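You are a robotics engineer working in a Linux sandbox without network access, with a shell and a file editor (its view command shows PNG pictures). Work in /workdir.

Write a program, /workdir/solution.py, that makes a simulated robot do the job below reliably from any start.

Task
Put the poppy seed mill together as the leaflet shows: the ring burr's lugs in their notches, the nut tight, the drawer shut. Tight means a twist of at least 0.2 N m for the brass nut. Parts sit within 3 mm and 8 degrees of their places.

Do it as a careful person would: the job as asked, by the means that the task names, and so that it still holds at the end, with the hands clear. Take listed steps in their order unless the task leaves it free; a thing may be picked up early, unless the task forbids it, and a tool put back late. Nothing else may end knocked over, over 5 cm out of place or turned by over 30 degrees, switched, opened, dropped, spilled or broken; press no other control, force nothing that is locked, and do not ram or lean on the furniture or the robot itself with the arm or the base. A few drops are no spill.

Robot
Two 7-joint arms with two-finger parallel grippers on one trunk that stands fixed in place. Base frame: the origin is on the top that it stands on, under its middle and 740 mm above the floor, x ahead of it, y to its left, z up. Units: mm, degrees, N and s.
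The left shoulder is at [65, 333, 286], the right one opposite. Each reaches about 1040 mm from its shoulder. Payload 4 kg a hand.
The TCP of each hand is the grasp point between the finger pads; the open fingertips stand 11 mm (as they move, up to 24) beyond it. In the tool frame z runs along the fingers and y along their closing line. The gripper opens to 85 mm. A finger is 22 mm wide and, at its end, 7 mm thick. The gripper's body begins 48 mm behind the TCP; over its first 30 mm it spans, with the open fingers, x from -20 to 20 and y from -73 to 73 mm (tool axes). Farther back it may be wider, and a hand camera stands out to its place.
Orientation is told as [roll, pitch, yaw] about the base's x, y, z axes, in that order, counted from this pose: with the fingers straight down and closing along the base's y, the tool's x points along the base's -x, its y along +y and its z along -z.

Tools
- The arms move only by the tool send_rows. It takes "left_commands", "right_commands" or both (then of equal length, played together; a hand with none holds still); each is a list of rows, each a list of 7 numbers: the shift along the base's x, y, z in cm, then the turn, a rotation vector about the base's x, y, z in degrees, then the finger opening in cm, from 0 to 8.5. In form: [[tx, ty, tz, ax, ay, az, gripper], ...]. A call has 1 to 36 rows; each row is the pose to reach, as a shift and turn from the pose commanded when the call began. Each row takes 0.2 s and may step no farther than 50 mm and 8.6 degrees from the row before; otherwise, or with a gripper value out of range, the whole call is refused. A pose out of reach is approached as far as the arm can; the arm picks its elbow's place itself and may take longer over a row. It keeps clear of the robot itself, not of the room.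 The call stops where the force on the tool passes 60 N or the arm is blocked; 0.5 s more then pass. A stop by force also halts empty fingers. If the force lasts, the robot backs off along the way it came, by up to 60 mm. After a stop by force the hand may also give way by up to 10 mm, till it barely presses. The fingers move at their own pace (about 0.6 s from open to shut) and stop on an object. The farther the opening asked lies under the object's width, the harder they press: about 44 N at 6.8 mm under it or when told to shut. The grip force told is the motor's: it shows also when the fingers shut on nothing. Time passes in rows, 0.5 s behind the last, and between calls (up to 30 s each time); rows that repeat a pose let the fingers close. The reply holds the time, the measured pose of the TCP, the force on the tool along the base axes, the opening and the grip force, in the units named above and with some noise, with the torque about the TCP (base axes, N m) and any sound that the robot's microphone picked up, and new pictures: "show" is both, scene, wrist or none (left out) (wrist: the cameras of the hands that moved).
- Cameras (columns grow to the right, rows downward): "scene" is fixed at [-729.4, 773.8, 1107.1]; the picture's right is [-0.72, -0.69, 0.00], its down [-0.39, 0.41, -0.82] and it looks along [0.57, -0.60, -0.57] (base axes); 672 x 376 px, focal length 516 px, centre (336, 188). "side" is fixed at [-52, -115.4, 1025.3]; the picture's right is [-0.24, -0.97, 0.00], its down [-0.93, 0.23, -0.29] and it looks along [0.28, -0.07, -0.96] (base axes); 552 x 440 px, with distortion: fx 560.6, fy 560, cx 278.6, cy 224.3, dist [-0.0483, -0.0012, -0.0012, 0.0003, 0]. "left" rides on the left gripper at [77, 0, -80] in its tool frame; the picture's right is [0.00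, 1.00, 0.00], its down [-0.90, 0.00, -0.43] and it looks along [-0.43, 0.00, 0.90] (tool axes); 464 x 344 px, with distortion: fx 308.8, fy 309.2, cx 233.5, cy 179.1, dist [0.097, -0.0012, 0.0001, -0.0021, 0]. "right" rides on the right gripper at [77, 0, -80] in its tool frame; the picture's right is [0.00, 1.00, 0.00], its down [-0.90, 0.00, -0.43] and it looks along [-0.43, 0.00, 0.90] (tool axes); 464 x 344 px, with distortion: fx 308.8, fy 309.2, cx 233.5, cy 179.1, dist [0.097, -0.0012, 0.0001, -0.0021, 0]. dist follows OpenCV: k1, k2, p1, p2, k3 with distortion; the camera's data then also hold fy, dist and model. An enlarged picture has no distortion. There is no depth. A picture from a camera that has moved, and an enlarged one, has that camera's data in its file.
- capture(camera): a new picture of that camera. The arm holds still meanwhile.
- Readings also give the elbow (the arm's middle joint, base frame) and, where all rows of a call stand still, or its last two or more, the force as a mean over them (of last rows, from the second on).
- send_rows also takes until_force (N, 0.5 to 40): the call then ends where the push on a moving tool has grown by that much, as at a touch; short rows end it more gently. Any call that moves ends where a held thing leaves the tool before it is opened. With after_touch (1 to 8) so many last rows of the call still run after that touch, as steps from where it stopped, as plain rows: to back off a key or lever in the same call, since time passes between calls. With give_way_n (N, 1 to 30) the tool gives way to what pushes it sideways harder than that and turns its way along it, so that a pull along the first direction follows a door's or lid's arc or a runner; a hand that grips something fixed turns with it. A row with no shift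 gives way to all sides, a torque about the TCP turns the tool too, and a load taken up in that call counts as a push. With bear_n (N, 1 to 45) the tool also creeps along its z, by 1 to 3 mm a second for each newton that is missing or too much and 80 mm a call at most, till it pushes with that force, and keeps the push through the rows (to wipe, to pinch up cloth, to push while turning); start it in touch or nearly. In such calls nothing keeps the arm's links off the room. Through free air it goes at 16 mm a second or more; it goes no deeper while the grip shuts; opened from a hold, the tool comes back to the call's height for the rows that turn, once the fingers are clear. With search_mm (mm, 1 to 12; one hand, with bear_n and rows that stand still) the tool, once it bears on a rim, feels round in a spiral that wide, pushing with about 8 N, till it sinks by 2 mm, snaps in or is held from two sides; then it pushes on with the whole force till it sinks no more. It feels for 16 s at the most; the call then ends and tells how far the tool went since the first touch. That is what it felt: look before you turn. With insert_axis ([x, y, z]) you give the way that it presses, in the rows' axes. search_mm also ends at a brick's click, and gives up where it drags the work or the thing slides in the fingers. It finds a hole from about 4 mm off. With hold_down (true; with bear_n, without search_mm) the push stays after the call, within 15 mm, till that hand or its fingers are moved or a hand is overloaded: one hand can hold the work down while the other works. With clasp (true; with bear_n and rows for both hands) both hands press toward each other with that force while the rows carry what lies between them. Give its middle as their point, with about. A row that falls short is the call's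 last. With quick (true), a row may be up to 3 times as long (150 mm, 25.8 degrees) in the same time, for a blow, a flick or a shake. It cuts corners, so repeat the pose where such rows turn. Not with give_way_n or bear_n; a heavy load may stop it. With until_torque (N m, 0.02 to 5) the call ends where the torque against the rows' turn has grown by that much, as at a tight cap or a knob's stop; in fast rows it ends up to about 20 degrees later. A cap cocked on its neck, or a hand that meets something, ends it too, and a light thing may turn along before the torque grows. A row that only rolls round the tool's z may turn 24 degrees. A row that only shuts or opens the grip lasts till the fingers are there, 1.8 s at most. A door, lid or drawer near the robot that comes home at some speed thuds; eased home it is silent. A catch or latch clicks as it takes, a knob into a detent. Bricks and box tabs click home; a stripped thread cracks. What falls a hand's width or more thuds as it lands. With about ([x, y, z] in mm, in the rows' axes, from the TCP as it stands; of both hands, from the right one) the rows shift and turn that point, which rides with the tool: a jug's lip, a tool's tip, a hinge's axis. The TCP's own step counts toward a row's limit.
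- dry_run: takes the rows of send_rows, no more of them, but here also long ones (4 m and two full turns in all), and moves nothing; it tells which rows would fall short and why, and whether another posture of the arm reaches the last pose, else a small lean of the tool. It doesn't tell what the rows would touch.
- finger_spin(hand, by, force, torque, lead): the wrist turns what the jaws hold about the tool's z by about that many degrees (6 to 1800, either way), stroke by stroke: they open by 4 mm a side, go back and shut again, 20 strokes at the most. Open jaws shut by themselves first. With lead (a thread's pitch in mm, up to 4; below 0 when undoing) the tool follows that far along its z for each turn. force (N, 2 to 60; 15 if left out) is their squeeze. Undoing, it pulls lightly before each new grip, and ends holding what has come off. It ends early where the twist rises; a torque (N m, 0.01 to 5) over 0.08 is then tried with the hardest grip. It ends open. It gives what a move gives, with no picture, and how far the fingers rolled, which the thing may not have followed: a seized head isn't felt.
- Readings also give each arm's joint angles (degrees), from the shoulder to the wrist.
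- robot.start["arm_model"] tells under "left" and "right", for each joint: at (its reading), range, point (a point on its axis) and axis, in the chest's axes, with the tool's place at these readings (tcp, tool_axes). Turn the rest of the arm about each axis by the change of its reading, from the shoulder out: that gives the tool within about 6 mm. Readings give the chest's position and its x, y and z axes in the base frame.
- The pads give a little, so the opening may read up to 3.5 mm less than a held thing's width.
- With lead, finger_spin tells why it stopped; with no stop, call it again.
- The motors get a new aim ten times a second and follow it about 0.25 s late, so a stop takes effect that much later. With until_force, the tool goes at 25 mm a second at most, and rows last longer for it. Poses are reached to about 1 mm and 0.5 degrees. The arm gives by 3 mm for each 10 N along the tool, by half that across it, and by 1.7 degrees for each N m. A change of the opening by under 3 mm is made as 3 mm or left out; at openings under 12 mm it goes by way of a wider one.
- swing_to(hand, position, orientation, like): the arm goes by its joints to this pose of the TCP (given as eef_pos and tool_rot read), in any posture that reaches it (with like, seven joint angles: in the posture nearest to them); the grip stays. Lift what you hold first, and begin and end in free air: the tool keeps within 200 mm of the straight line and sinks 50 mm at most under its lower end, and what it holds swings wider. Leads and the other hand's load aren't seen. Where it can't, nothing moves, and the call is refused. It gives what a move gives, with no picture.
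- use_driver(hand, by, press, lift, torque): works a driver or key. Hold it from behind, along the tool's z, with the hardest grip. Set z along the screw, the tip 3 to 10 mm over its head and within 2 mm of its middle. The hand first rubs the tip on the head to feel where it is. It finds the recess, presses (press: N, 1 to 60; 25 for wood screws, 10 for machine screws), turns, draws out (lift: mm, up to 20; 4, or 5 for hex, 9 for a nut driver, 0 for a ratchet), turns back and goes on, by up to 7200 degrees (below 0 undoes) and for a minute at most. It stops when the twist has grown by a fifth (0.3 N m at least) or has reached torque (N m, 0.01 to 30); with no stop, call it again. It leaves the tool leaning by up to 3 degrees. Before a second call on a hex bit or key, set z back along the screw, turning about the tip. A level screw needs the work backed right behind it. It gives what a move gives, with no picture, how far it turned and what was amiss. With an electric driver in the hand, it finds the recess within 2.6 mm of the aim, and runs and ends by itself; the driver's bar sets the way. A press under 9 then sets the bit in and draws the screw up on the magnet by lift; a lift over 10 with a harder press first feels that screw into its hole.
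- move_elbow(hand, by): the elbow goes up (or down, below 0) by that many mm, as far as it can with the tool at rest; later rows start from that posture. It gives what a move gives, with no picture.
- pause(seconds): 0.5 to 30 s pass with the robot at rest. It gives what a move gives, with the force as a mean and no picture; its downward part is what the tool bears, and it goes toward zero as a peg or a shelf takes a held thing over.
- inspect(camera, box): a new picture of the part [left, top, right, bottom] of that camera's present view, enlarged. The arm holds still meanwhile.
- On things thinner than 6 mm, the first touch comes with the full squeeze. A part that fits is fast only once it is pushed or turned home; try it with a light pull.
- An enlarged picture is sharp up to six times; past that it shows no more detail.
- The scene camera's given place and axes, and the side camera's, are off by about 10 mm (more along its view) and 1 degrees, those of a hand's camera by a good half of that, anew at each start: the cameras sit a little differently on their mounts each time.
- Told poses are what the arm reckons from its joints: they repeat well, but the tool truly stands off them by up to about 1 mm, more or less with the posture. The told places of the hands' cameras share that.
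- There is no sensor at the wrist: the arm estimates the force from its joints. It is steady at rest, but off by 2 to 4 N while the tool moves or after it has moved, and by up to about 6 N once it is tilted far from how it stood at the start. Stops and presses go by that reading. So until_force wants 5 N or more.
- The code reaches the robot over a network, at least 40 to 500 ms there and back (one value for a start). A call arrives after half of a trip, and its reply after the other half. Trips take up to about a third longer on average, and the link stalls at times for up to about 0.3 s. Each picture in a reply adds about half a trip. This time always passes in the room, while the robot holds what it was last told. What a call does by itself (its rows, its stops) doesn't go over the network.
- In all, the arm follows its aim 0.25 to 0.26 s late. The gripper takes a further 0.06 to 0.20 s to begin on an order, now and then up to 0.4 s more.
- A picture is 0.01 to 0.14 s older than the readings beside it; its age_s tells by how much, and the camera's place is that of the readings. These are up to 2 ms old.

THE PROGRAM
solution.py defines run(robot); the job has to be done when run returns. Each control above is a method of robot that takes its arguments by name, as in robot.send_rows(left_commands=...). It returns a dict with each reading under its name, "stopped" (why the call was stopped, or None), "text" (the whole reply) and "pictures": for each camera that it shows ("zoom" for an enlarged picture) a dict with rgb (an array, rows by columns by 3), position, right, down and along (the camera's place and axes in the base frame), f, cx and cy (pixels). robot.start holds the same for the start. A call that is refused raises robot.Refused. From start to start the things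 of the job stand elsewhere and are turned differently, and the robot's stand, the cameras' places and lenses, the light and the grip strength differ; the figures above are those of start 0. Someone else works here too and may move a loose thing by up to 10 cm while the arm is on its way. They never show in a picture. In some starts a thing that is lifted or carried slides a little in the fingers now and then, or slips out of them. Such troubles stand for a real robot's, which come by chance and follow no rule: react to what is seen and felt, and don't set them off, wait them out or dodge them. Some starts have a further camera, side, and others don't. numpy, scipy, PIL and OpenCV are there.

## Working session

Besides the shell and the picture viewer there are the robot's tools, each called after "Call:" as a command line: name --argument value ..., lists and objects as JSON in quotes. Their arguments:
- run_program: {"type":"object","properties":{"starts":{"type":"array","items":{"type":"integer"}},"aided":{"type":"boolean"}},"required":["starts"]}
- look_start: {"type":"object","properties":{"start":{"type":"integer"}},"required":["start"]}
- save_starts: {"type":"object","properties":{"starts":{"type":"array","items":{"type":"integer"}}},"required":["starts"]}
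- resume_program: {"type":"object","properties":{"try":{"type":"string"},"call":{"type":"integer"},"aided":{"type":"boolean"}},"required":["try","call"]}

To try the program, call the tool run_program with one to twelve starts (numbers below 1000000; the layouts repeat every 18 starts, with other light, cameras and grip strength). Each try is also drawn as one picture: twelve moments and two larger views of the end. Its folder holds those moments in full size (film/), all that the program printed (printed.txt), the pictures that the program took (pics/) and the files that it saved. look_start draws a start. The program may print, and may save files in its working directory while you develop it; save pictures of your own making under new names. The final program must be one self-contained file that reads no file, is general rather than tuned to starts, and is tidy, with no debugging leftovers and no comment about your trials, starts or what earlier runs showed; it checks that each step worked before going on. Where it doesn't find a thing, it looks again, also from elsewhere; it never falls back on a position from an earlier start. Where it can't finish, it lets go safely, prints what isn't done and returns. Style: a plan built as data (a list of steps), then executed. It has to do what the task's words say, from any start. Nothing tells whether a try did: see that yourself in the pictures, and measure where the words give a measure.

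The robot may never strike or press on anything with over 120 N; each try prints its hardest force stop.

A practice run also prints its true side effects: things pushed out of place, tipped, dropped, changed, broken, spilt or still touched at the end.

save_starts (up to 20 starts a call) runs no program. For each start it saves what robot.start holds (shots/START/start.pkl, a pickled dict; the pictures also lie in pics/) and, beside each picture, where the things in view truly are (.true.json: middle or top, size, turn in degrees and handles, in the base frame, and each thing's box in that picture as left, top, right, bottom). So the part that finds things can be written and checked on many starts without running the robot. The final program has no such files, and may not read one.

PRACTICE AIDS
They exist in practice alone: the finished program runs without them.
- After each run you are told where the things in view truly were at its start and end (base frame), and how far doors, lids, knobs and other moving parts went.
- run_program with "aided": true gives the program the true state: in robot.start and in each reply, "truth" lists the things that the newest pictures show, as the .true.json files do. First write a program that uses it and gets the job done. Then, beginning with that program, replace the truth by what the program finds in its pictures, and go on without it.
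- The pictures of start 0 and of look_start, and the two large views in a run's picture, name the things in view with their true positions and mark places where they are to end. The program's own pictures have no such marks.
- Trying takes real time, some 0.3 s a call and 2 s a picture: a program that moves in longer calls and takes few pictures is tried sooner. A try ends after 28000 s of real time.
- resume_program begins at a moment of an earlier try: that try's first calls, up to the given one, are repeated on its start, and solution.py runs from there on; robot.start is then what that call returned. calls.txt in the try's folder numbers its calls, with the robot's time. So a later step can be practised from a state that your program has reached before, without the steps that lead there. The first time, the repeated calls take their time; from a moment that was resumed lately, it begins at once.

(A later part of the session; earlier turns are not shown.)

```bash
cd /workdir && cat src/f_planner.py src/g_job.py
```

```text
# ---------------------------------------------------------------------------- choosing a grasp

HOVER = 75.0
TILTS = (0, 12, -12, 25, -25, 35, -35)
RIGHTED = 48.0                      # a round part that is let go at this lean falls on its underside
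AWKWARD = 7.0                       # above this cost a part is first moved to a handier place


@dataclass(eq=False)
class Grip:
    tool: np.ndarray                # the tool's pose in the part's frame
    width: float
    cost: float

    @property
    def opening(self):
        return min(self.width + 12, WIDE_OPEN)


def pinches(width, low, yaws=(0,), x=0.0, cost=0.0, tilts=TILTS):
    """Grips from above, across a part, with the fingertips `low` over its underside."""
    return [Grip(shift(x) @ turn("z", yaw)
                 @ shift(-np.clip(tilt / 4, -5, 5), 0, low + 11 * abs(np.sin(np.radians(tilt))))
                 @ turn("y", tilt) @ FINGERS_DOWN @ shift(z=-fingertips(width)), width, cost + (tilt / 15) ** 2)
            for yaw in yaws for tilt in tilts]


def round_pinches(width, low):
    """Grips on a small round part; where room is short, it may lie off the middle of the pads."""
    return pinches(width, low) + [grip for x in (-4, 4)
                                  for grip in pinches(width, low, x=x, cost=1.5, tilts=(0, 6, -6, 12, -12))]


def crank_pinches():
    """Grips on the crank's flat arm; on its round hub, it can swing down under its own weight."""
    return (pinches(12, 1.5, (0,), 24, tilts=TILTS[:5]) + pinches(12, 1.5, (180,), 24, 0.5, TILTS[:5])
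            + pinches(22, 2, (0, 180), cost=5) + pinches(22, 2, (-30, 30, 150, 210), cost=6.5))


def lying_crank_pinches():
    """Slanting grips on the knob, which suit the crank lying and standing; and grips on its lying arm."""
    on_knob = [Grip(shift(CRANK_ARM, 0, 27) @ turn("x", side * slant) @ turn("z", yaw) @ FINGERS_DOWN
                    @ shift(z=2.5 - fingertips(22.5)), 22.5, (slant - 42) ** 2 / 200)
               for side in (-1, 1) for yaw in (90, 270) for slant in (22, 32, 42, 52, 60)]
    on_arm = [Grip(shift(35, 0, 6) @ turn("x", roll) @ turn("z", yaw) @ turn("y", tilt) @ FINGERS_DOWN
                   @ shift(z=5 - abs(tilt) / 6 - fingertips(7)), 7.0, (tilt / 15) ** 2)
              for roll in (-90, 90) for yaw in (0, 180) for tilt in TILTS[:5]]
    return on_knob + on_arm


def wheel_pinches(shape, width, z, thickness):
    """Grips on a round part that lies on its side: across its rim at z, and on its flat faces."""
    half_way = (lean(shape.rests[0]) + RIGHTED) / 2
    on_rim = [Grip(shift(z=z) @ turn("y", slant - half_way) @ turn("z", yaw) @ FINGERS_DOWN
                   @ shift(z=4 - fingertips(width)), width, (slant / 15) ** 2)
              for yaw in (0, 180) for slant in (0, 10, -10, -20)]
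    on_faces = [Grip(shift(z=thickness / 2) @ turn("z", spin) @ turn("y", -90) @ turn("z", yaw) @ FINGERS_DOWN
                     @ shift(aside, 0, -2 - fingertips(thickness)), thickness, 2 + abs(aside) / 4)
                for spin in (0, 7.5) for yaw in (90, 270) for aside in (0, 9, -9)]
    return on_rim + on_faces


def wall_pinches(tilts):
    """Grips on the funnel's sloping wall."""
    return [Grip(shift(45.75, 0, 40) @ turn("y", 29) @ turn("z", yaw) @ turn("y", tilt) @ FINGERS_DOWN
                 @ shift(z=20 - abs(tilt) / 6 - fingertips(4)), 4.0, abs(tilt) / 12)
            for yaw in (90, 270) for tilt in tilts]


def plate_pinches():
    """Grips on the top of the drawer's front plate, just clear of its knob and its side walls."""
    return [Grip(shift(-4, 0, KNOB_Z) @ turn("x", tilt) @ shift(y=tilt / 10) @ turn("z", yaw) @ FINGERS_DOWN
                 @ shift(z=-10.5 - fingertips(8)), 8.0, 2 + (tilt / 25) ** 2)
            for yaw in (90, 270) for tilt in TILTS]


def knob_touches():
    """Tool poses in the drawer's frame at which the tip of the shut fingers touches its knob."""
    return np.array([shift(KNOB_END, 0, KNOB_Z + 2.5) @ turn("x", roll) @ turn("y", -tilt) @ shift(-11)
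                     @ turn("z", yaw) @ FINGERS_DOWN @ shift(z=-fingertips(0))
                     for roll in (0, 15, -15, 30, -30) for tilt in (12, 18, 24) for yaw in (0, 180)])


def knob_sag(back):
    """How far the knob hangs low, at the most, with the drawer wedged in the play of its opening."""
    return min(4.5 * (back + 24) / max(DRAWER_LENGTH + 4 - back, 1), 15)


@dataclass(eq=False)
class Part:
    """A part and how it goes into the mill; distances count back from its seat along `way`."""
    shape: Shape
    seat: np.ndarray                # its pose in the mill's frame
    grips: list
    entry: float                    # where it is still well clear of the mill
    mouth: float                    # just before its close fit begins
    release: float                  # where the fingers let go of it
    rest: float                     # where, at the farthest, it then has to stand
    trials: list                    # the offsets (x, y, z, turn) from its seat to try in turn
    landmark: tuple                 # the point of it to look at once it is fitted
    focus: tuple                    # the point of the mill to look at while it goes in
    way: tuple = (0, 0, -1)
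    sags: tuple = (0,)              # the angles at which it may hang when it is part of the way in
    side_grips: tuple = ()          # the grips for it when it has fallen over
    rim: float = 0.0                # the radius on which it is then stood, leaning; 0 to stand it upright


@dataclass(eq=False)
class Transfer:
    """A way to take a part to a goal."""
    cost: float
    arm: Arm
    grip: Grip
    source: np.ndarray
    spin: np.ndarray
    goal: np.ndarray


def path_costs(bench, arm, shape, paths, opening, wanted_gap):
    """How ill each path of tool poses (n, k, 4, 4) suits the arm, and the wrist's roll on it.

    The cost is infinite if the path cannot be taken. Its last four poses span the arm's postures.
    """
    spheres = hand_spheres(opening)
    gap = clearance(bench.obstacles(arm, shape), paths, spheres).min(1)
    margin, roll = np.full(len(paths), -1.0), np.zeros(len(paths))
    clear = np.flatnonzero((gap > 1.5) & (bottom(paths, spheres).min(1) > 0.5))
    if len(clear):
        joints, margins = postures(arm, paths[clear, -4:].reshape(-1, 4, 4))
        margin[clear], roll[clear] = margins.reshape(-1, 4).min(1), joints[::4, 6]
    cost = (6 * np.maximum(1 - gap / wanted_gap, 0) ** 2 + np.maximum(25 - margin, 0) ** 2 / 100
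            + 3 * np.maximum(4 - margin, 0) + np.maximum(bench.straying(paths, spheres).max(1) - 25, 0) / 10)
    return np.where(margin > 1.5, cost, np.inf), roll


def pick_paths(tools):
    """In along the fingers from the hover, and straight up with the part."""
    hover = tools @ shift(z=-HOVER)
    return np.stack([*[tools @ shift(z=-back) for back in (20, 45)],
                     *[moved(tools, up * UP) for up in (30, 60, 100)],
                     tools, hover, raised(hover), raised(tools)], 1)


def place_paths(tools, way, near, far):
    """In along the way from `far` to `near`, and out along the fingers and up."""
    line = [moved(tools, -way * back) for back in np.linspace(near, far, 6)]
    out = line[0] @ shift(z=-35)
    return np.stack([*line[1:-1], out, moved(out, 40 * UP),
                     line[0], raised(out), line[-1], raised(line[-1])], 1)


def best_transfer(bench, arms, shape, grips, goals, way, near, far, shunned=()):
    """The cheapest way for one of the arms to take a part to one of the goal poses.

    Shunned are the tool poses of grasps that did not work.
    """
    pose, spins, best = bench.loose[shape], shape.spins, None
    for arm in arms:
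        for grip in sorted(grips, key=lambda grip: grip.cost):
            cost = grip.cost + (0 if arm is arms[0] else 0.5)
            if best and cost >= best.cost:
                break
            picks = pose @ spins @ grip.tool
            taking, roll_from = path_costs(bench, arm, shape, pick_paths(picks), grip.opening, 14)
            if np.isinf(taking).all():
                continue
            for failed in shunned:
                apart = np.linalg.norm((picks - failed)[:, :3] / [0.7, 0.7, 0.7, 12], axis=(1, 2))
                taking += 2 * np.exp(-apart ** 2)
            leaving, roll_to = path_costs(bench, arm, shape, place_paths(goals @ grip.tool, way, near, far),
                                          grip.width + 9, 4)
            costs = cost + taking[:, None] + leaving + np.abs(roll_from[:, None] - roll_to) / 300
            spin, goal = np.unravel_index(costs.argmin(), costs.shape)
            if costs.min() < (best.cost if best else np.inf):
                best = Transfer(costs.min(), arm, grip, pose, spins[spin], goals[goal])
    return best


def plan_fitting(bench, arms, part, shunned=()):
    return best_transfer(bench, arms, part.shape, part.grips, bench.mill @ part.seat @ part.shape.spins,
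                         bench.mill[:3, :3] @ part.way, part.release, part.entry, shunned)


def plan_pushing(bench, arms, part):
    """The arm and the tool's last pose for pushing the drawer shut; None if there is no room."""
    tools = bench.mill @ part.seat @ knob_touches()
    paths = place_paths(tools, bench.mill[:3, :3] @ part.way, 0, part.entry)
    costs = np.array([path_costs(bench, arm, part.shape, paths, 0, 14)[0] + (arm is not arms[0]) / 2
                      for arm in arms]) + np.abs(tools[:, :3, 1] @ UP) * 3
    arm, tool = np.unravel_index(costs.argmin(), costs.shape)
    return (arms[arm], invert(bench.mill) @ tools[tool]) if np.isfinite(costs.min()) else None


def free_spots(bench, arms, shape):
    """Places between the things on the table, the roomiest and handiest first."""
    grid = np.stack(np.meshgrid(np.arange(100, 600, 15.0), np.arange(-700, 700, 15.0), [20.0]), -1)
    grid = grid.reshape(-1, 3)
    grid = grid[bench.beyond_work_area(grid) < -shape.size]
    room = distance_to(bench.obstacles(arms[0], shape), grid) - shape.size
    reach = np.array([np.linalg.norm(grid[:, :2] - arm.chain.points[0][:2], axis=1) for arm in arms])
    merit = np.minimum(room, 70) - np.maximum(np.abs(reach - 450) - 150, 0).sum(0) / 3
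    spots = []
    for index in np.argsort(-merit):
        if room[index] > min(15, room.max() / 2) and all(np.linalg.norm(grid[index] - spot) > 70 for spot in spots):
            spots.append(grid[index])
    return [shift(x, y) for x, y, _ in spots[:4]]


def standing_places(bench, arms, shape):
    """Upright poses on all free spots, turned every way."""
    return np.array([spot @ turn("z", yaw) @ shift(-shape.middle[0])
                     for spot in free_spots(bench, arms, shape) for yaw in range(0, 360, 30)])


def plan_righting(bench, arms, part, shunned=()):
    leaning = shift(z=part.rim * np.sin(np.radians(RIGHTED))) @ turn("y", RIGHTED if part.rim else 0)
    return best_transfer(bench, arms, part.shape, part.side_grips,
                         standing_places(bench, arms, part.shape) @ leaning, -UP, 0, 45, shunned)


def plan_setting_down(bench, arms, shape, grips, onward, shunned=()):
    """A way to move a part, as it lies, to where its onward move is easy; the cost is that of both."""
    pose, best = bench.loose[shape], None
    lying = moved(pose, -shape.centre(pose) * [1, 1, 0])
    for spot in free_spots(bench, arms, shape):
        for yaw in np.arange(0, 360 if lean(pose) > TIPPED else shape.period or 1, 45):
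            goal = spot @ turn("z", yaw) @ lying
            second = onward(goal)
            first = second and best_transfer(bench, arms, shape, grips, goal @ shape.spins, -UP, 0, 45, shunned)
            if first and first.cost + second.cost < (best.cost if best else np.inf):
                best = replace(first, cost=first.cost + second.cost)
        if best and best.cost < AWKWARD:
            break
    return best


# ------------------------------------------------------------------------------ carrying a part

LOW = 54.0                          # a load goes this high, clear of loose parts even if they were moved
LEEWAY = 18.0                       # the room that the hand and its load keep on their way
ROW_SHIFT, ROW_CLIMB, ROW_TURN = 20.0, 28.0, 6.2
BULGES = [(0, 0), (0, 35), (0, -35), (0, 70), (0, -70), (-70, 0), (-50, 50), (-50, -50)]


def draped(poses, bodies, spheres, leeways):
    """Rows of poses, lifted no more than it takes to keep off the bodies; None if that is too high."""
    poses, rows = poses.copy(), np.arange(len(poses))
    lifts, checked = np.zeros(len(poses)), np.zeros(len(poses))
    while poses[:, 2, 3].max() < TRANSIT + 40:
        poses[:, 2, 3] = (poses[:, 2, 3] + lifts - ROW_CLIMB * np.abs(rows[:, None] - rows)).max(1)
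        new, checked = poses[:, 2, 3] > checked, poses[:, 2, 3].copy()
        short = leeways[new] - clearance(bodies, poses[new], spheres)
        lifts[new] = np.where(short > 0, short + 4, 0)
        if not lifts.any():
            return poses
    return None


def plan_route(bench, arm, goal, load):
    """Rows of tool poses that take a load to the goal or above it; None if there is no such way.

    A part that slips out should not fall far, nor on another, so the way is low and goes round them.
    """
    bodies, spheres = bench.obstacles(arm), np.vstack([hand_spheres(arm.width), load])
    start, end = arm.pose[:3, 3], arm.chain.inverse(goal[None])[0][0]
    line = (goal[:3, 3] - start) * [1, 1, 0]
    turns = Rotation.from_matrix(arm.chain.forward(np.linspace(arm.joints, end, 20))[0][:, :3, :3])
    turning = np.degrees((turns[1:] * turns[:-1].inv()).magnitude().max()) * (len(turns) - 1)
    first_gap, last_gap = clearance(bodies, np.array([arm.pose, goal]), spheres) - 2
    best_cost, best = np.inf, None
    for bulge in BULGES @ np.array([unit(line), np.cross(UP, unit(line))]):
        speed = max(np.linalg.norm(line + np.pi * side * bulge) for side in (-1, 1))
        rows = np.arange(int(max(speed / ROW_SHIFT, turning / ROW_TURN)) + 2)
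        share = rows / rows[-1]
        poses = arm.chain.forward(np.linspace(arm.joints, end, len(rows)))[0]
        poses[:, :3, 3] = start * [1, 1, 0] + np.outer(share, line) + np.outer(np.sin(np.pi * share), bulge)
        poses[:, 2, 3] = np.minimum(LOW - bottom(poses, spheres), start[2] + ROW_CLIMB / 2 * rows)
        poses[[0, -1], 2, 3] = start[2], goal[2, 3]
        poses = draped(poses, bodies, spheres,
                       np.minimum(np.minimum(first_gap + 4 * rows, last_gap + 4 * rows[::-1]), LEEWAY))
        if poses is None:
            continue
        over = distance_to(bench.things(), carry(poses, load[:, :3]) * [1, 1, 0] + 6 * UP).min(1) < 12
        cost = (poses[:, 2, 3] / 60 + 2 * over + np.maximum(bench.straying(poses, spheres) - 25, 0) / 10).sum()
        if cost < best_cost:
            joints, margins = postures(arm, poses)
            if margins.min() > 4 and np.abs(np.diff([arm.joints, *joints], axis=0)).max() < 45:
                rise = np.arange(poses[0, 2, 3] - start[2], 0, -ROW_CLIMB)[::-1]
                best_cost, best = cost, np.array([*[moved(arm.pose, up * UP) for up in rise], *poses[1:]])
    return best


# ------------------------------------------------------------------------ looking and travelling

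PARTS = [DRAWER, FUNNEL, RING, CRANK, CONE, NUT, WASHER]
SURE = 0.7                          # a score above which a sighting needs no second look
TABLE_STATIONS = [(300, -150), (300, -420), (300, 130), (470, -150), (470, -420), (470, 130),
                  (170, -150), (300, -650), (300, 400), (30, -170), (30, 170)]
MILL_STATIONS = [(-110, 110), (-110, -110), (-260, -130), (-260, 130), (40, -130), (40, 130)]


def facing_robot(mill):
    return mill if mill[0, 0] > 0 else mill @ turn("z", 180)


def has_moved(shape, old, new):
    return (np.linalg.norm(shape.centre(new) - shape.centre(old)) > 9
            or abs(heading(invert(old) @ new)) > 8)


class Lookout:
    """The two arms and what their cameras have seen; one arm works while the other is parked."""

    def __init__(self, robot):
        self.robot, self.bench = robot, Bench()
        self.arms = {side: Arm(robot, side) for side in ("left", "right")}
        self.arm, self.mill_for = None, {}

    @property
    def ready_arms(self):
        """The arms with a calibrated camera (before that, both), the working one first."""
        arms = [arm for arm in self.arms.values() if arm.camera.calibrated] or self.arms.values()
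        return sorted(arms, key=lambda arm: arm is not self.arm)

    def park(self, arm):
        self.arm = arm
        self.travel(shift(*PARKING[arm.side]) @ turn("z", 180) @ FINGERS_DOWN)

    def use(self, arm):
        for other in self.arms.values():
            if other is not arm and self.arm in (other, None):
                self.park(other)
        self.arm, self.bench.mill = arm, self.mill_for.get(arm.side, self.bench.mill)

    def travel(self, goal, load=np.zeros((0, 4))):
        """Go to a pose in free air, over the top of everything; the load is given as spheres."""
        arm = self.arm
        if arm.pose[2, 3] < TRANSIT - 10:
            arm.reach(raised(arm.pose))
        (end,), (margin,) = arm.chain.inverse(raised(goal)[None])
        if margin < 0:
            raise Setback(f"the {arm.side} arm cannot reach that far")
        middle = (arm.joints + end) / 2
        spheres = np.vstack([hand_spheres(arm.width), load])
        bodies = self.bench.obstacles(arm) + [(shift(), [rod(2000, -10, 130)])]

        def room(via):
            path = np.vstack([np.linspace(arm.joints, via, 16), np.linspace(via, end, 16)])
            return min(clearance(bodies, arm.chain.forward(path[2:-2])[0], spheres).min(), 20)

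        vias = [middle + [0, -back, 0, bend, 0, back - bend, 0]
                for back, bend in ((0, 0), (10, 0), (0, -15), (20, 0), (10, -20), (30, 10), (25, -20))]
        via = max(vias, key=room)
        if via is not vias[0]:
            arm.swing(via)
        arm.swing(end)
        if goal[2, 3] < TRANSIT - 1:
            arm.reach(goal)

    def go_to_look(self, arm, poses):
        """Take the arm to the first of the poses that suits it; tells whether there was one."""
        poses = np.array(poses)
        gaps = clearance(self.bench.obstacles(arm), poses, hand_spheres(WIDE_OPEN))
        margins = np.minimum(postures(arm, poses)[1], postures(arm, raised(poses))[1])
        for pose in poses[(gaps > 20) & (margins > 10) & ((poses @ arm.camera.on_tool)[:, 2, 2] < -0.55)]:
            with suppress(self.robot.Refused):
                self.use(arm)
                self.travel(pose)
                if arm.opening < WIDE_OPEN - 3:
                    arm.grip(WIDE_OPEN)
                return True
        return False

    def overviews(self, stations, height=520):
        """Wide views straight down on the table, from those of the stations that an arm reaches."""
        for x, y in stations:
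            for arm in self.ready_arms:
                if self.go_to_look(arm, [arm.eye_on(np.array([x, y, 0.0]), height, 25, bearing=bearing)
                                         for bearing in (0, 45, -45, 90, -90, 135, -135, 180)]):
                    yield arm.look_round()
                    break

    def find_mill(self):
        best = None
        for view in self.overviews(TABLE_STATIONS):
            best = likeliest([best, detect(view, MILL)])
            if best and best[1] > 0.6:
                break
        if not best:
            raise Setback("the mill is not in sight")
        self.bench.mill = facing_robot(best[0])

    def calibrate(self, arm):
        """Look at the bare mill from all round, to learn where the camera and the mill truly are."""
        target, sightings = MILL.centre(self.bench.mill), []
        for spin, distance in ((-145, 220), (-75, 380), (0, 220), (75, 380), (145, 220)):
            if self.go_to_look(arm, [arm.eye_on(target, far, slant, share * spin)
                                     for share in (1, 0.7, 0.5) for far in (distance, 290)
                                     for slant in (18, 5, 30, 42, -10)]):
                view = arm.look(target, 105)
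                found = detect(view, MILL)
                if found:
                    sightings.append((view, facing_robot(found[0])))
        if len(sightings) >= 4:
            mill, error = calibrate(sightings, self.bench.mill, 1.0 if self.mill_for else 10.0)
            if error < 0.45:
                arm.camera.calibrated = True
                self.mill_for[arm.side] = self.bench.mill = mill

    def calibrate_cameras(self):
        for arm in sorted(self.arms.values(),
                          key=lambda arm: np.linalg.norm(arm.chain.points[0] - self.bench.mill[:3, 3])):
            self.calibrate(arm)
        if not self.mill_for:
            raise Setback("the views of the mill do not agree")

    def search(self, shapes, views, finders=(detect,)):
        """Look for parts on the table in view after view; gives the views that it took."""
        scores, taken = dict.fromkeys(shapes, 0.5), []
        for view in views:
            taken.append(view)
            for shape in [shape for shape in shapes if scores[shape] < SURE]:
                for find in finders:
                    found = find(view, shape, self.bench.things(shape) + TRUNK)
                    if found and found[1] > scores[shape]:
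                        self.bench.loose[shape], scores[shape] = found
            if min(scores.values()) >= SURE:
                break
        return taken

    def stations_round_mill(self):
        spots = carry(self.bench.mill, np.c_[MILL_STATIONS, np.zeros(len(MILL_STATIONS))])
        return [(max(x, 150), y) for x, y, _ in spots]

    def survey(self):
        views = self.search(PARTS, self.overviews(self.stations_round_mill()))
        self.bench.mark_work_area()
        foot = leaflet_foot(views, self.bench.mill)
        if foot is not None:
            self.bench.easel = foot

    def find_again(self, shape, lost_at):
        """Search for a part that may have fallen over, beginning where it was lost."""
        self.bench.loose.pop(shape, None)
        near = chain(self.overviews([lost_at], 330), self.overviews([lost_at, *self.stations_round_mill()]))
        for views in (near, self.overviews(TABLE_STATIONS)):
            self.search([shape], views, (detect, detect_tipped))
            if shape in self.bench.loose:
                return
        raise DeadEnd(f"the {shape.name} is not in sight")

    def sight(self, shape):
        """Measure a loose part from close by, and make sure that nothing round it has been moved."""
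        loose, expected = self.bench.loose, self.bench.loose[shape]
        centre = shape.centre(expected)
        wide, changed = self.arm.look(centre, 400), []
        for other, old in loose.items():
            near = np.linalg.norm(other.centre(old) - centre) < 200 + other.size
            found = near and lean(old) < TIPPED and detect(wide, other, self.bench.things(other))
            if found and found[1] > SURE and has_moved(other, old, other.turned_like(found[0], old)):
                loose[other] = found[0]
                changed.append(other.name)
        if changed:
            raise Setback(f"the {' and the '.join(changed)} stood elsewhere")
        view, others = self.arm.look(centre, shape.size + 22), self.bench.things(shape)
        find, least = (detect, 0.5) if lean(expected) < TIPPED else (detect_tipped, 0.4)
        found = find(view, shape, others)
        if not found or found[1] < SURE:                # a glare can hide its colours, but not its edges
            pose, score = follow_push(view, shape, expected, centre, others)
            if score > 0.6 and not clashes(shape, pose, others):
                found = likeliest([found, (pose, score)])
        if not found or found[1] < least:
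            del loose[shape]
            raise Setback(f"the {shape.name} is gone from its place")
        loose[shape] = shape.turned_like(found[0], expected)
        if has_moved(shape, expected, loose[shape]):
            raise Setback(f"the {shape.name} stood elsewhere")
        return loose[shape]

    def sight_mill(self, view, in_front=()):
        """The mill's pose as this view has it, which takes out the arm's own error here."""
        mill = self.bench.mill
        found, score = refine(view, MILL, mill, [1.5, 1.5, 0.5, 0, 0, 0.3], (1.5, 1.0, 0.7, 0.5),
                              others=[*self.bench.things(MILL), *in_front])
        return found if score > 0.35 else mill

    def sight_on_mill(self, part):
        """How far back from its seat a part stands on the mill, and its pose; None if not there."""
        target = carry(self.bench.mill @ part.seat, np.array([part.landmark]))[0]
        for arm in self.ready_arms:
            if self.go_to_look(arm, [arm.eye_on(target, 240, slant, spin) for spin, slant in (
                    (140, 12), (-140, 12), (90, 25), (-90, 25), (120, 0), (-120, 0), (0, 50), (0, -5))]):
                break
        view = self.arm.look(target, 80)
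        seat = self.sight_mill(view, [(self.bench.mill @ part.seat, part.shape.solids)]) @ part.seat
        poses = [seat @ turn("y", -sag) @ frame(np.multiply(part.way, -back))
                 for sag in part.sags for back in np.arange(-1, part.mouth, 1.5)]
        pose, score = find_along(view, part.shape, poses, self.bench.things(part.shape))
        return (-(invert(seat) @ pose)[:3, 3] @ part.way, pose) if score > 0.5 else None
```

```bash
cd /workdir && cat src/h_work.py src/i_plan.py
```

```text
# ------------------------------------------------------------------------------ handling the parts

TOUCH = 8.0                         # the push at which a guarded move stops
EMPTY = 1.5                         # fingers that shut closer than this hold nothing
SEATED, SHUT = 2.5, 2.0             # how near to its seat a part, and the drawer, has to be seen
NUT_GRIP_Z, NUT_WIDTH = CRANK_TOP + 3.5, 26.0
THREAD_TURN = 6 * 360               # from the start of the thread to the nut's seat
STROKE, STROKE_TWIST = 240, 0.35    # a stroke on the nut, and the twist in N m that ends it
PROOF_TWIST = 0.22                  # the measured twist in N m that shows the nut to be tight
PUSH_PATH = [*range(102, 70, -8), *range(70, 6, -4), *np.arange(6, -4.1, -1.25)]


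@dataclass
class Load:
    """A part in the fingers."""
    shape: Shape
    grasped: np.ndarray             # its pose in the tool's frame when it was grasped
    pose: np.ndarray                # the same as last seen
    score: float                    # how well it showed when it was grasped
    width: float

    @property
    def spheres(self):
        return np.insert(carry(self.pose, self.shape.points), 3, 4.0, axis=1)


class Job(Lookout):
    """Takes the parts from the table and fits them."""

    def __init__(self, robot):
        super().__init__(robot)
        self.load, self.failed_grasps, self.mishap_at = None, [], TABLE_STATIONS[0]
        self.mishaps = (Setback, robot.Refused, ValueError, cv2.error)

    @property
    def holding(self):
        return self.load is not None and self.arm.width > EMPTY

    def check_grip(self):
        if not self.holding:
            raise Setback(f"the {self.load.shape.name} slipped out of the fingers")

    def feel_to(self, pose, pace=5.0):
        """Move the load toward a pose of the tool until it touches; gives what is left of the way."""
        self.arm.go(pose, pace, until_force=TOUCH)
        self.check_grip()
        return (pose - self.arm.pose)[:3, 3]

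    def bring(self, goal):
        """Carry the load to a pose of the tool, or above it."""
        route = plan_route(self.bench, self.arm, goal, self.load.spheres)
        if route is None:
            self.travel(raised(goal), self.load.spheres)
        else:
            self.arm.follow(route)

    def take(self, shape, transfer, way_out=30 * UP):
        """Grasp a part and draw it clear of where it stands, on the table or on the mill."""
        arm, grip, on_table = transfer.arm, transfer.grip, shape in self.bench.loose
        self.use(arm)
        arm.grip(grip.opening)
        self.failed_grasps.append(transfer.source @ transfer.spin @ grip.tool)
        self.travel(self.failed_grasps[-1] @ shift(z=-HOVER))
        pose = (self.sight(shape) if on_table else transfer.source) @ transfer.spin
        tool = pose @ grip.tool
        self.bench.loose.pop(shape, None)
        arm.settle(tool @ shift(z=-42))
        arm.go(tool, 5, until_force=TOUCH)
        if np.linalg.norm((tool - arm.pose)[:3, 3]) > 3.5:
            arm.go(tool @ shift(z=-HOVER))
            raise Setback(f"the fingers did not get round the {shape.name}")
        arm.grip(0)
        if not max(grip.width - 4, EMPTY) < arm.width < grip.width + 3.5:
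            self.let_go(grip.opening)
            raise Setback(f"the fingers shut on something else than the {shape.name}")
        pose, score = follow_push(arm.look(shape.centre(pose), shape.size + 10), shape, pose,
                                  arm.pads[:3, 3], self.bench.things())
        self.load = Load(shape, invert(arm.pose) @ pose, invert(arm.pose) @ pose, score, arm.width)
        arm.move(way_out, pace=6)
        try:
            self.check_grip()
            self.sight_load()
        except Setback:
            if on_table and self.holding:
                self.put_down(pose)
            raise
        self.failed_grasps.pop()

    def sight_load(self):
        """Measure the part in the fingers. One view cannot tell a long slide well enough."""
        arm, load = self.arm, self.load
        grasped, pads = arm.pose @ load.grasped, arm.pads
        view = arm.look(load.shape.centre(grasped), load.shape.size + 12)
        pose, score = follow_slide(view, load.shape, grasped, pads, self.bench.things())
        slide = np.linalg.norm((pose @ invert(grasped) @ pads - pads)[:3, 3])
        if slide > LEAST_SLIDE or arm.width < load.width - 2.5 or score < min(0.45, 0.7 * load.score):
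            raise Setback(f"the {load.shape.name} has slid in the fingers")
        load.pose = invert(arm.pose) @ pose

    def let_go(self, opening):
        self.load = None
        self.arm.grip(max(opening, 14))
        self.arm.reach(self.arm.pose @ shift(z=-35))

    def put_down(self, goal):
        """Lower the load on to the table, to a pose right below it."""
        self.feel_to(moved(goal @ invert(self.load.pose), -4 * UP))
        self.bench.loose[self.load.shape] = goal
        self.let_go(self.load.width + 10)

    def set_down(self, goals):
        """Stand the load on the table, at the handiest of the goal poses."""
        load, tools = self.load, goals @ invert(self.load.pose)
        costs, _ = path_costs(self.bench, self.arm, load.shape, place_paths(tools, -UP, 0, 45),
                              load.width + 10, 14)
        self.bring(moved(tools[costs.argmin()], 45 * UP))
        self.put_down(goals[costs.argmin()])

    def relocate(self, shape, transfer):
        self.take(shape, transfer)
        self.set_down(transfer.goal[None])

    def ease(self, shape, grips, onward):
        """Move a part elsewhere if `onward`, which plans its next move from a pose, finds it awkward."""
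        direct = onward(self.bench.loose[shape])
        if not direct or direct.cost > AWKWARD:
            transfer = plan_setting_down(self.bench, self.ready_arms, shape, grips, onward, self.failed_grasps)
            if transfer and (not direct or transfer.cost < direct.cost - 1):
                self.relocate(shape, transfer)

    def make_handy(self, part, earlier=()):
        """See that a part stands upright, and where it is easy to fit once the earlier ones are in."""
        shape, bench = part.shape, self.bench

        def righting(pose):
            return plan_righting(bench.with_loose(shape, pose), self.ready_arms, part, self.failed_grasps)

        def fitting(pose):
            later = bench.with_fitted(earlier).with_loose(shape, pose)
            return plan_fitting(later, self.ready_arms, part, self.failed_grasps)

        if shape not in bench.loose:
            self.find_again(shape, self.mishap_at)
        if lean(bench.loose[shape]) > TIPPED:
            self.ease(shape, part.side_grips, righting)
            transfer = righting(bench.loose[shape])
            if not transfer:
                raise DeadEnd(f"there is no room to stand the {shape.name} up")
            self.relocate(shape, transfer)
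            self.find_again(shape, transfer.goal[:2, 3])
            if lean(bench.loose[shape]) > TIPPED:
                raise Setback(f"the {shape.name} has not stood up")
        self.ease(shape, part.grips, fitting)

    def insert(self, part, seat):
        """Bring the load to where it is let go; `seat` is its pose in the mill's frame."""
        arm, load, mill = self.arm, self.load, self.bench.mill
        way = mill[:3, :3] @ part.way

        def tool(back, trial=part.trials[0]):
            return moved(mill @ seat @ shift(*trial[:3]) @ turn("z", trial[3]) @ invert(load.pose), -way * back)

        def sight():
            self.sight_load()
            view = arm.look(carry(mill, np.array([part.focus]))[0], 75)
            return self.sight_mill(view, [(arm.pose @ load.pose, load.shape.solids)])

        self.bring(tool(part.entry + 10))
        self.sight_load()
        self.feel_to(tool(part.entry))
        try:
            arm.settle(tool(part.entry))
            for trial in part.trials:
                self.feel_to(tool(part.mouth, trial))
                mill = sight()
                arm.settle(tool(part.mouth, trial))
                press = 3.0 if part.release == part.rest else 0.0
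                if self.feel_to(tool(part.release - press, trial), 3) @ way - press < (2.5 if press else 1.3):
                    return
            raise Setback(f"the {load.shape.name} does not go in")
        except Setback:
            if self.holding:
                arm.move(way * ((tool(part.entry) - arm.pose)[:3, 3] @ way), pace=8)
            raise

    def check_seat(self, part):
        """Note a part as fitted if it is on its seat; gives its pose if it is stuck short of that."""
        back, pose = self.sight_on_mill(part) or (np.inf, None)
        if back > part.rest + SEATED:
            return pose
        self.bench.fitted[part.shape] = part.seat
        return None

    def fit(self, part):
        shape, bench = part.shape, self.bench
        stuck = None if shape in bench.loose or shape in bench.fitted else self.check_seat(part)
        if shape in bench.fitted:
            return
        if stuck is None:
            self.make_handy(part)
        transfer = plan_fitting(bench if stuck is None else bench.with_loose(shape, stuck),
                                self.ready_arms, part, self.failed_grasps)
        if not transfer:
            bench.loose.pop(shape, None)
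            raise Setback(f"there is no room to grasp the {shape.name}")
        seat, way = invert(bench.mill) @ transfer.goal, bench.mill[:3, :3] @ part.way
        if stuck is None:
            self.take(shape, transfer)
        else:
            self.take(shape, transfer, -way * (part.entry - (transfer.goal - stuck)[:3, 3] @ way))
        self.insert(part, seat)
        self.let_go(self.load.width + 9)
        self.check_seat(part)
        if shape not in bench.fitted:
            raise Setback(f"the {shape.name} is not on its seat")

    def check_home(self, part, tolerance):
        """Tell whether a fitted part is all the way home; it is fitted anew if it is not there at all."""
        found = self.sight_on_mill(part)
        if not found:
            del self.bench.fitted[part.shape]
        return found is not None and found[0] < tolerance

    def straddle_nut(self, stroke):
        """Bring the open fingers round the nut, with the wrist wound back for a stroke."""
        choices = []
        for arm in self.ready_arms:
            tools = (self.mill_for[arm.side] @ shift(z=NUT_GRIP_Z + fingertips(NUT_WIDTH))
                     @ NUT.spins @ FINGERS_DOWN)
            joints, margins = postures(arm, tools)
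            best = np.abs(joints[:, 6] * arm.chain.roll_sense + stroke / 2).argmin()
            choices.append((min(margins[best], 30), arm, tools[best]))
        _, arm, tool = max(choices, key=lambda item: item[0])
        self.use(arm)
        self.travel(raised(tool))
        if abs(arm.width - NUT_WIDTH - 10) > 3:
            arm.grip(NUT_WIDTH + 10)
        arm.go(tool, 5, until_force=TOUCH)
        if arm.pose[2, 3] > tool[2, 3] + 4:
            raise Setback("the fingers did not get round the nut")
        arm.settle(tool)
        return arm

    def turn_nut(self):
        """Give the nut one stroke; tells whether a rising twist ended it."""
        arm = self.straddle_nut(STROKE)
        arm.grip(0)
        if arm.width < NUT_WIDTH - 5:
            del self.bench.fitted[NUT]
            self.let_go(NUT_WIDTH + 10)
            raise Setback("the nut is not on the thread")
        stopped = arm.send(np.outer(np.linspace(0, 1, 31)[1:], [0, 0, 0, 0, 0, -STROKE]), until_torque=STROKE_TWIST)
        arm.grip(NUT_WIDTH + 10)
        return bool(stopped)

    def twist_nut(self, degrees, twist):
        """Turn the nut a little; tells whether it stood the twist."""
        arm = self.straddle_nut(degrees)
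        reply = arm.read(self.robot.finger_spin(hand=arm.side, by=degrees, force=30, torque=twist, lead=0.01))
        return "torque" in (reply["stopped"] or "")

    def tighten(self, part):
        """Run the nut down until it stands the proof, and nip it up beyond that."""
        self.fit(part)
        tight = any((self.turn_nut() or turned >= THREAD_TURN) and self.twist_nut(120, PROOF_TWIST)
                    for turned in range(STROKE, 2 * THREAD_TURN, STROKE))
        if tight:
            self.twist_nut(30, STROKE_TWIST)
        if not (self.check_home(part, SEATED) and tight):
            raise Setback("the nut is not tight")

    def shut(self, part):
        """Push the drawer home by its knob. The fingers rise with it as it rights itself on the sill."""
        self.fit(part)
        plan = plan_pushing(self.bench, self.ready_arms, part)
        if not plan:
            raise DeadEnd("there is no room to push the drawer")
        arm, tool = plan
        self.use(arm)
        way, home = self.bench.mill[:3, :3] @ part.way, self.bench.mill @ tool
        path = np.array([moved(home, -way * back - UP * knob_sag(back)) for back in PUSH_PATH])
        arm.grip(0)
        self.travel(moved(path[0], 50 * UP))
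        arm.go(path[0], 5, until_force=TOUCH)
        arm.send(np.c_[(path - arm.pose)[:, :3, 3], np.zeros((len(path), 3))], until_force=1.5 * TOUCH)
        arm.move(-15 * way)
        self.let_go(0)
        arm.grip(WIDE_OPEN)
        if not self.check_home(part, SHUT):
            raise Setback("the drawer is not shut")

    def recover(self):
        """Put down what is held, and get the hand clear."""
        arm = self.arm
        if self.holding:
            with suppress(*self.mishaps):
                self.set_down(standing_places(self.bench, self.ready_arms, self.load.shape))
            self.mishap_at = arm.pose[:2, 3]
        if self.holding:
            arm.move((20 - arm.pose[2, 3]) * UP, pace=8, until_force=TOUCH)
            self.let_go(self.load.width + 10)
        self.load = None
        arm.go(raised(arm.pose))
        arm.grip(WIDE_OPEN)

    def carry_out(self, step):
        """Do a step, trying again after a setback; tells whether it got done."""
        for _ in range(step.tries):
            try:
                step.action(self, *step.arguments)
                return True
            except self.mishaps as mishap:
                print(f"{step.what}: {mishap}")
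                if self.arm:
                    self.mishap_at = self.arm.pose[:2, 3]
                    with suppress(*self.mishaps):
                        self.recover()
                if isinstance(mishap, DeadEnd):
                    break
        return False


# -------------------------------------------------------------------------------------- the plan

SHAFT_TRIALS = [(0, 0, 0, 0), (0, 0, 0, 0), (1, 0, 0, 1.5), (-1, 0, 0, -1.5), (0, 1, 0, 0), (0, -1, 0, 0),
                (2, 0, 0, -2.5), (-2, 0, 0, 2.5)]
DRAWER_TRIALS = [(0, aside, up, 0) for aside, up in
                 ((0, 1.5), (0, 3), (0, 0), (1.2, 1.5), (-1.2, 1.5), (1.2, 3.5), (-1.2, 3.5), (0, -1.5))]


def on_shaft(shape, z, yaw, grips, close_fit, release, rest=0.0, **when_fallen):
    """A part that goes down the shaft to the height z; its close fit begins at `close_fit`."""
    return Part(shape, shift(z=z) @ turn("z", yaw), grips, SHAFT_TIP + 10 - z, close_fit + 4 - z, release, rest,
                SHAFT_TRIALS, landmark=shape.middle, focus=(0, 0, 85), **when_fallen)


WASHER_PART = on_shaft(WASHER, DECK, 0, round_pinches(23, 1.5), SHOULDER, 29,
                       side_grips=wheel_pinches(WASHER, 23, 4, 8), rim=11.5)
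CONE_PART = on_shaft(CONE, DECK + 8, 0, round_pinches(38, 1.5), SHOULDER, 22,
                     side_grips=wheel_pinches(CONE, 38, 4.5, 26), rim=19.2)
RING_PART = on_shaft(RING, DECK, 90, pinches(57, 26, range(0, 180, 15)), HOUSING_TOP, 6)
FUNNEL_PART = on_shaft(FUNNEL, DECK + 24, 0, wall_pinches((0, 20, -20)), DECK + 36, 0,
                       side_grips=wall_pinches((20, -20, 35, -35)))
CRANK_PART = on_shaft(CRANK, SHOULDER, -90, crank_pinches(), HEX_TOP, 0, side_grips=lying_crank_pinches())
NUT_PART = on_shaft(NUT, CRANK_TOP, 0, round_pinches(NUT_WIDTH, 2), SHAFT_TIP, 6, 6,
                    side_grips=wheel_pinches(NUT, NUT_WIDTH, 7, 14), rim=13)
DRAWER_PART = Part(DRAWER, shift(OPENING_X, 0, SILL), pinches(59, 14, (0, 180), 24) + plate_pinches(),
                   entry=DRAWER_LENGTH + 14, mouth=DRAWER_LENGTH + 7, release=64, rest=DRAWER_LENGTH,
                   trials=DRAWER_TRIALS, landmark=(-35, 0, 30), focus=(OPENING_X, 0, 40),
                   way=(1, 0, 0), sags=(0, 3.5, 7))
ORDER = [WASHER_PART, CONE_PART, RING_PART, FUNNEL_PART, CRANK_PART, NUT_PART, DRAWER_PART]


@dataclass
class Step:
    what: str
    action: Callable
    arguments: tuple = ()
    tries: int = 12


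PLAN = [
    Step("find the mill", Job.find_mill, tries=2),
    Step("calibrate the hand cameras", Job.calibrate_cameras, tries=2),
    Step("find the parts", Job.survey, tries=2),
    Step("make sure the crank can be got at later", Job.make_handy, (CRANK_PART, ORDER[:4])),
    Step("make sure the nut can be got at later", Job.make_handy, (NUT_PART, ORDER[:5])),
    Step("put the thrust washer on the shaft", Job.fit, (WASHER_PART,)),
    Step("put the cone burr on the shaft", Job.fit, (CONE_PART,)),
    Step("set the ring burr's lugs in their notches", Job.fit, (RING_PART,)),
    Step("set the funnel on the ring burr", Job.fit, (FUNNEL_PART,)),
    Step("put the crank on the shaft's hexagon", Job.fit, (CRANK_PART,)),
    Step("put the nut on the thread", Job.fit, (NUT_PART,)),
    Step("screw the nut tight", Job.tighten, (NUT_PART,), tries=4),
    Step("put the drawer in its opening", Job.fit, (DRAWER_PART,)),
    Step("push the drawer shut", Job.shut, (DRAWER_PART,), tries=6),
]


def run(robot):
    job = Job(robot)
    for index, step in enumerate(PLAN):
        if not job.carry_out(step):
            print("Not done: " + "; ".join(undone.what for undone in PLAN[index:]) + ".")
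            break
    else:
        print("The mill is put together.")
    if job.arm:
        with suppress(*job.mishaps):
            job.park(job.arm)
```

```bash
cd /workdir && cat b.sh build.sh lg.sh trace.py sub.py; ls; cat t30.py
```

```text
#!/bin/bash
# build dev.py (offline) and a traced solution.py; optional args: run-folder step-index for resuming
cd /workdir; ./build.sh dev_util.py && cp solution.py dev.py && ./build.sh dev_util.py trace.py $EXTRA
if [ -n "$1" ]; then echo "RESUME = ('$1', $2)" >> solution.py; python3 -c "
import pickle,dev; print('resume call', pickle.load(open('runs/$1/state%02d.pkl'%$2,'rb'))['call'])"; fi
python3 -c "import solution"
#!/bin/bash
# usage: build.sh [devtail.py]   -> core.py (for offline import) and solution.py
cd /workdir; cat src/*.py > core.py; cp core.py solution.py; for f in "$@"; do cat $f >> solution.py; done
#!/bin/bash
# lg.sh run [from-pattern] [lines]
sed 's/np.float64//g; s/send_rows stopped in//; s/the force on the tool changed by as much as was asked/FORCE/; s/ hand)//' /workdir/runs/$1/log.txt | awk -v p="${2:-==}" 'f||$0~p{f=1;print}' | head -${3:-150} | cut -c1-170


# ---- dev tracing (never part of the final program)
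import itertools, time as _time, traceback
_log = []
def LOG(*a):
    _log.append(' '.join(str(x) for x in a)); open('log.txt', 'w').write('\n'.join(_log) + '\n')
class Tap:
    def __init__(s, robot):
        s._r = robot; s.start = robot.start; s.Refused = robot.Refused; s.last = robot.start; s.n = 0; s.truth = {}
    def __getattr__(s, name):
        def call(**kw):
            rep = getattr(s._r, name)(**kw); s.n += 1
            t = rep.get('truth')
            for x in (t['things'] if isinstance(t, dict) else t or []): s.truth[x['name']] = x
            if 'time_s' in rep and 'left_eef_pos' in rep:
                s.last = rep
                ex = [l for l in rep['text'].split('\n') if not l.split(':')[0].startswith(('left_', 'right_', 'chest', 'time', 'truth')) and 'joints allow' not in l]
                if ex: LOG('    #%d' % s.n, name, ' | '.join(ex).replace('; the commanded pose now lies on the row\'s line, as far along as the tool got', '')[:300])
            return rep
        return call
G = {}
def _wrap(owner, name, after=None, before=None):
    f = owner[name] if isinstance(owner, dict) else getattr(owner, name)
    def g(*a, **k):
        b = before(*a, **k) if before else None
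        r = f(*a, **k)
        if after: after(r, b, *a, **k)
        return r
    if isinstance(owner, dict): owner[name] = g
    else: setattr(owner, name, g)
def rel(a, b): return np.round(pv(invert(a) @ b), 1).tolist()
def at(): return '#%d t%.0f' % (G['tap'].n, G['tap'].last['time_s'])
_n = itertools.count()
def _kept(v, b, arm, *a, **k):
    v.tag = '%03d_%s' % (next(_n), arm.side[0]); G['view'] = v.tag
    ok, jpg = cv2.imencode('.png', np.clip(v.rgb, 0, 255).astype(np.uint8))
    pickle.dump(dict(png=jpg, focal=v.focal, centre=v.centre, told=v.told, error=v.camera.error.copy(), cal=v.camera.calibrated, tool=v.fingers[0][0], width=arm.width, call=G['tap'].n), open('v' + v.tag + '.pkl', 'wb'))
def _pack(others):
    names = {id(s.solids): s.name for s in PARTS + [MILL]}
    return [(p, names[id(s)]) for p, s in others if id(s) in names]
_calls = []
def _record(fn, view, shape, args, others, result):
    _calls.append(dict(fn=fn, view=view.tag, shape=shape.name, args=args, others=_pack(others), result=result)); pickle.dump(_calls, open('fits.pkl', 'wb'))
def install():
    g = globals()
    _wrap(Arm, 'look', _kept); _wrap(Arm, 'look_round', _kept)
    def det(r, b, view, shape, others=(), **k):
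        _record('detect', view, shape, (), others, r)
        LOG('  detect', view.tag, shape.name, r and (np.round(pv(r[0]), 1)[[0, 1, 2, 5]].tolist(), round(float(r[1]), 2)))
    _wrap(g, 'detect', det)
    _wrap(g, 'calibrate', lambda r, b, s, *a: LOG('calibrate', len(s), pv(r[0]), s[0][0].camera.error, round(r[1], 3)))
    _wrap(g, 'leaflet_foot', lambda r, b, *a: LOG('easel', r is not None and pv(r)))
    def fs(r, b, view, shape, pose, pads, others):
        _record('follow_slide', view, shape, (pose, pads), others, r)
        LOG('  slide', view.tag, shape.name, np.round(pv(invert(pads) @ r[0] @ invert(pose) @ pads), 1).tolist(), round(float(r[1]), 2), 'w', G['job'].arm.width)
    _wrap(g, 'follow_slide', fs)
    def fa(r, b, view, shape, poses, others):
        _record('find_along', view, shape, (poses,), others, r)
        LOG('  along', view.tag, shape.name, np.round(pv(invert(G['job'].bench.mill) @ r[0]), 1).tolist(), round(float(r[1]), 2))
    _wrap(g, 'find_along', fa)
    _wrap(Job, 'sight_mill', lambda r, b, job, view, *a: LOG('  mill', view.tag, rel(job.bench.mill, r)))
    _wrap(Job, 'take', lambda r, b, job, shape, t, *a: LOG('  taken', at(), 'w', job.arm.width, G['tap'].last[job.arm.side + '_finger_force'], 'in hand', rel(invert(t.grip.tool), job.load.pose)),
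          lambda job, shape, t, *a: LOG('take', at(), shape.name, t.arm.side, 'cost %.1f lean %.0f' % (t.cost, 180 - lean(t.grip.tool))))
    def ft(r, b, job, pose, *a):
        LOG('  feel', at(), 'left', r.round(1).tolist(), 'part', np.round(pv(invert(job.bench.mill) @ job.arm.pose @ job.load.pose), 1).tolist(), 'F', job.arm.force.tolist())
    _wrap(Job, 'feel_to', ft)
    _wrap(Job, 'turn_nut', lambda r, b, job: LOG('  roll', at(), r, 'J', job.arm.joints[[2, 6]].tolist()))
    def fp(r, b, view, shape, pose, pivot, others, reach=4):
        if reach == 4 and not G.get("tip"):
            _record('follow_push', view, shape, (pose, pivot), others, r)
            LOG('  push', view.tag, shape.name, np.round(pv(invert(pose) @ r[0]), 1)[[0, 1, 5]].tolist(), round(float(r[1]), 2))
    _wrap(g, 'follow_push', fp)
    def dt(r, b, view, shape, others):
        if shape.rests:
            _record('detect_tipped', view, shape, (), others, r)
            LOG('  tipped', view.tag, shape.name, r and (np.round(pv(r[0]), 1).tolist(), round(float(r[1]), 2)))
    _wrap(g, "detect_tipped", lambda *a: (G.pop("tip"), dt(*a)), lambda *a: G.update(tip=1))
    _wrap(Job, 'set_down', lambda r, b, job, goals: LOG('set down', at(), len(goals)))
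    def step_start(job, step):
        G['job'] = job; LOG('==', at(), step.what, 'cpu %.0f' % _time.process_time())
        b = job.bench; name = lambda d: {s.name: p for s, p in d.items()}
        pickle.dump(dict(call=G['tap'].n, mill=b.mill, easel=b.easel, loose=name(b.loose), fitted=name(b.fitted), work_area=b.work_area, mill_for=job.mill_for, arm=job.arm and job.arm.side,
                         cams={h: (a.camera.error, a.camera.calibrated, a.opening) for h, a in job.arms.items()}, start=G['start']), open('state%02d.pkl' % PLAN0.index(step), 'wb'))
    _wrap(Job, 'carry_out', None, step_start)
    g['print'] = lambda *a: (LOG('!!', at(), *a), __import__('builtins').print(at(), *a))
PLAN0 = list(PLAN)
_run = run
RESUME = None
import warnings; warnings.simplefilter("ignore")
def run(robot):
    tap = G['tap'] = Tap(robot); install()
    if RESUME:
        st = pickle.load(open('/workdir/runs/%s/state%02d.pkl' % RESUME, 'rb')); tap.start = st['start']; tap.n = st['call']
        init = Job.__init__; shapes = {s.name: s for s in PARTS}
        def restore(job, rb):
            init(job, rb); now = rb.pause(seconds=.5); b = job.bench
            b.mill, b.easel, b.work_area, job.mill_for = st['mill'], st['easel'], st['work_area'], st['mill_for']
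            b.loose = {shapes[n]: p for n, p in st['loose'].items()}; b.fitted = {shapes[n]: p for n, p in st['fitted'].items()}
            for h, a in job.arms.items(): a.read(now); a.camera.error, a.camera.calibrated, a.opening = st['cams'][h]
            job.arm = job.arms[st['arm']]
        Job.__init__ = restore; del PLAN[:RESUME[1]]
    s = tap.start
    G['start'] = {**{k: v for k, v in s.items() if k not in ('pictures', 'truth')}, 'pictures': {h: {**s['pictures'][h], 'rgb': np.zeros(s['pictures'][h]['rgb'].shape, np.uint8)} for h in ('left', 'right')}}
    try: _run(tap)
    except Exception: LOG(traceback.format_exc()); raise
    LOG('end', at(), 'cpu %.0f' % _time.process_time())
def sub(path, old, new, n=1):
    path='/workdir/'+(path if '/' in path or path.endswith('.py') and not path[1]=='_' else 'src/'+path)
    s=open(path).read(); assert s.count(old)==n, (path, old, s.count(old)); open(path,'w').write(s.replace(old,new))
def cut(name,a,b,new):
    p='/workdir/src/'+name; s=open(p).read(); i=s.index(a); j=s.index(b,i) if b else len(s); open(p,'w').write(s[:i]+new+s[j:])
b.sh
base0.py
base1.py
build.sh
core.py
dev.py
dev_util.py
e1.py
e2.py
e3.py
ed.py
ev.py
fit2.py
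fitdev.py
fits.py
geo.py
kin.py
lg.sh
m1.py
m10.py
m11.py
m2.py
m3.py
m4.py
m5.py
m6.py
m7.py
m8.py
m9.py
mont.py
o1.txt
o2.txt
offline.py
p1.py
p2.py
p3.py
p4.py
p5.py
pics
runs
shots
show.py
solution.py
src
src_028
src_030
src_034
src_041
start0
sub.py
t1.py
t10.py
t11.py
t12.py
t13.py
t14.py
t15.py
t16.py
t17.py
t18.py
t19.py
t2.py
t20.py
t21.py
t22.py
t23.py
t24.py
t25.py
t26.py
t27.py
t28.py
t29.py
t3.py
t30.py
t4.py
t5.py
t6.py
t7.py
t8.py
t9.py
trace.py
v
x1.py
x2.py
x3.py
x4.py
from fits import *
run='044_start418'; C=calls(run)
true=[c for c in C if c['view'][:3]=='069' and c['fn']=='detect' and c['shape']=='crank'][0]['result'][0]
ims=[]
for c in C:
    if c['fn']=='detect' and c['shape']=='crank' and c['view'][:3] in ('056','057','058','060','064','070','071','076'):
        v=vw(run,c['view']); o=oth(c)
        if c['view'][:3]=='076': true=[k for k in C if k['view'][:3]=='076' and k['fn']=='follow_push'][0]['result'][0]
        p,s=follow_push(v,CRANK,true,CRANK.centre(true),o)
        cols=[round(colour_match(v,replace(CRANK,colours=[k]),p,o),2) for k in CRANK.colours]
        hue=[sample(v.hues,v.project(carry(p,k[1][:,:3]))).mean(0).round(2).tolist() for k in CRANK.colours]
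        cand=[(round(sc,2),np.round(pv(invert(p)@q))[[0,1,5]].tolist()) for sc,q in face_candidates(v,CRANK,0,6) if np.linalg.norm((q-p)[:3,3])<15]
        print(c['view'],round(s,2),cols,np.round(hue,2).tolist(),round(credit(v,CRANK,p,s,o),2),cand)
        im=np.clip(v.rgb,0,255).astype(np.uint8)[:,:,::-1]; m=v.project(CRANK.centre(p)[None])[0]; r=int(62*v.scale(CRANK.centre(p)))
        im=cv2.getRectSubPix(im,(2*r,2*r),tuple(map(float,m))); ims.append(cv2.resize(im,(350,350),interpolation=cv2.INTER_CUBIC))
mont(ims,'v/a.png',4,1)
```

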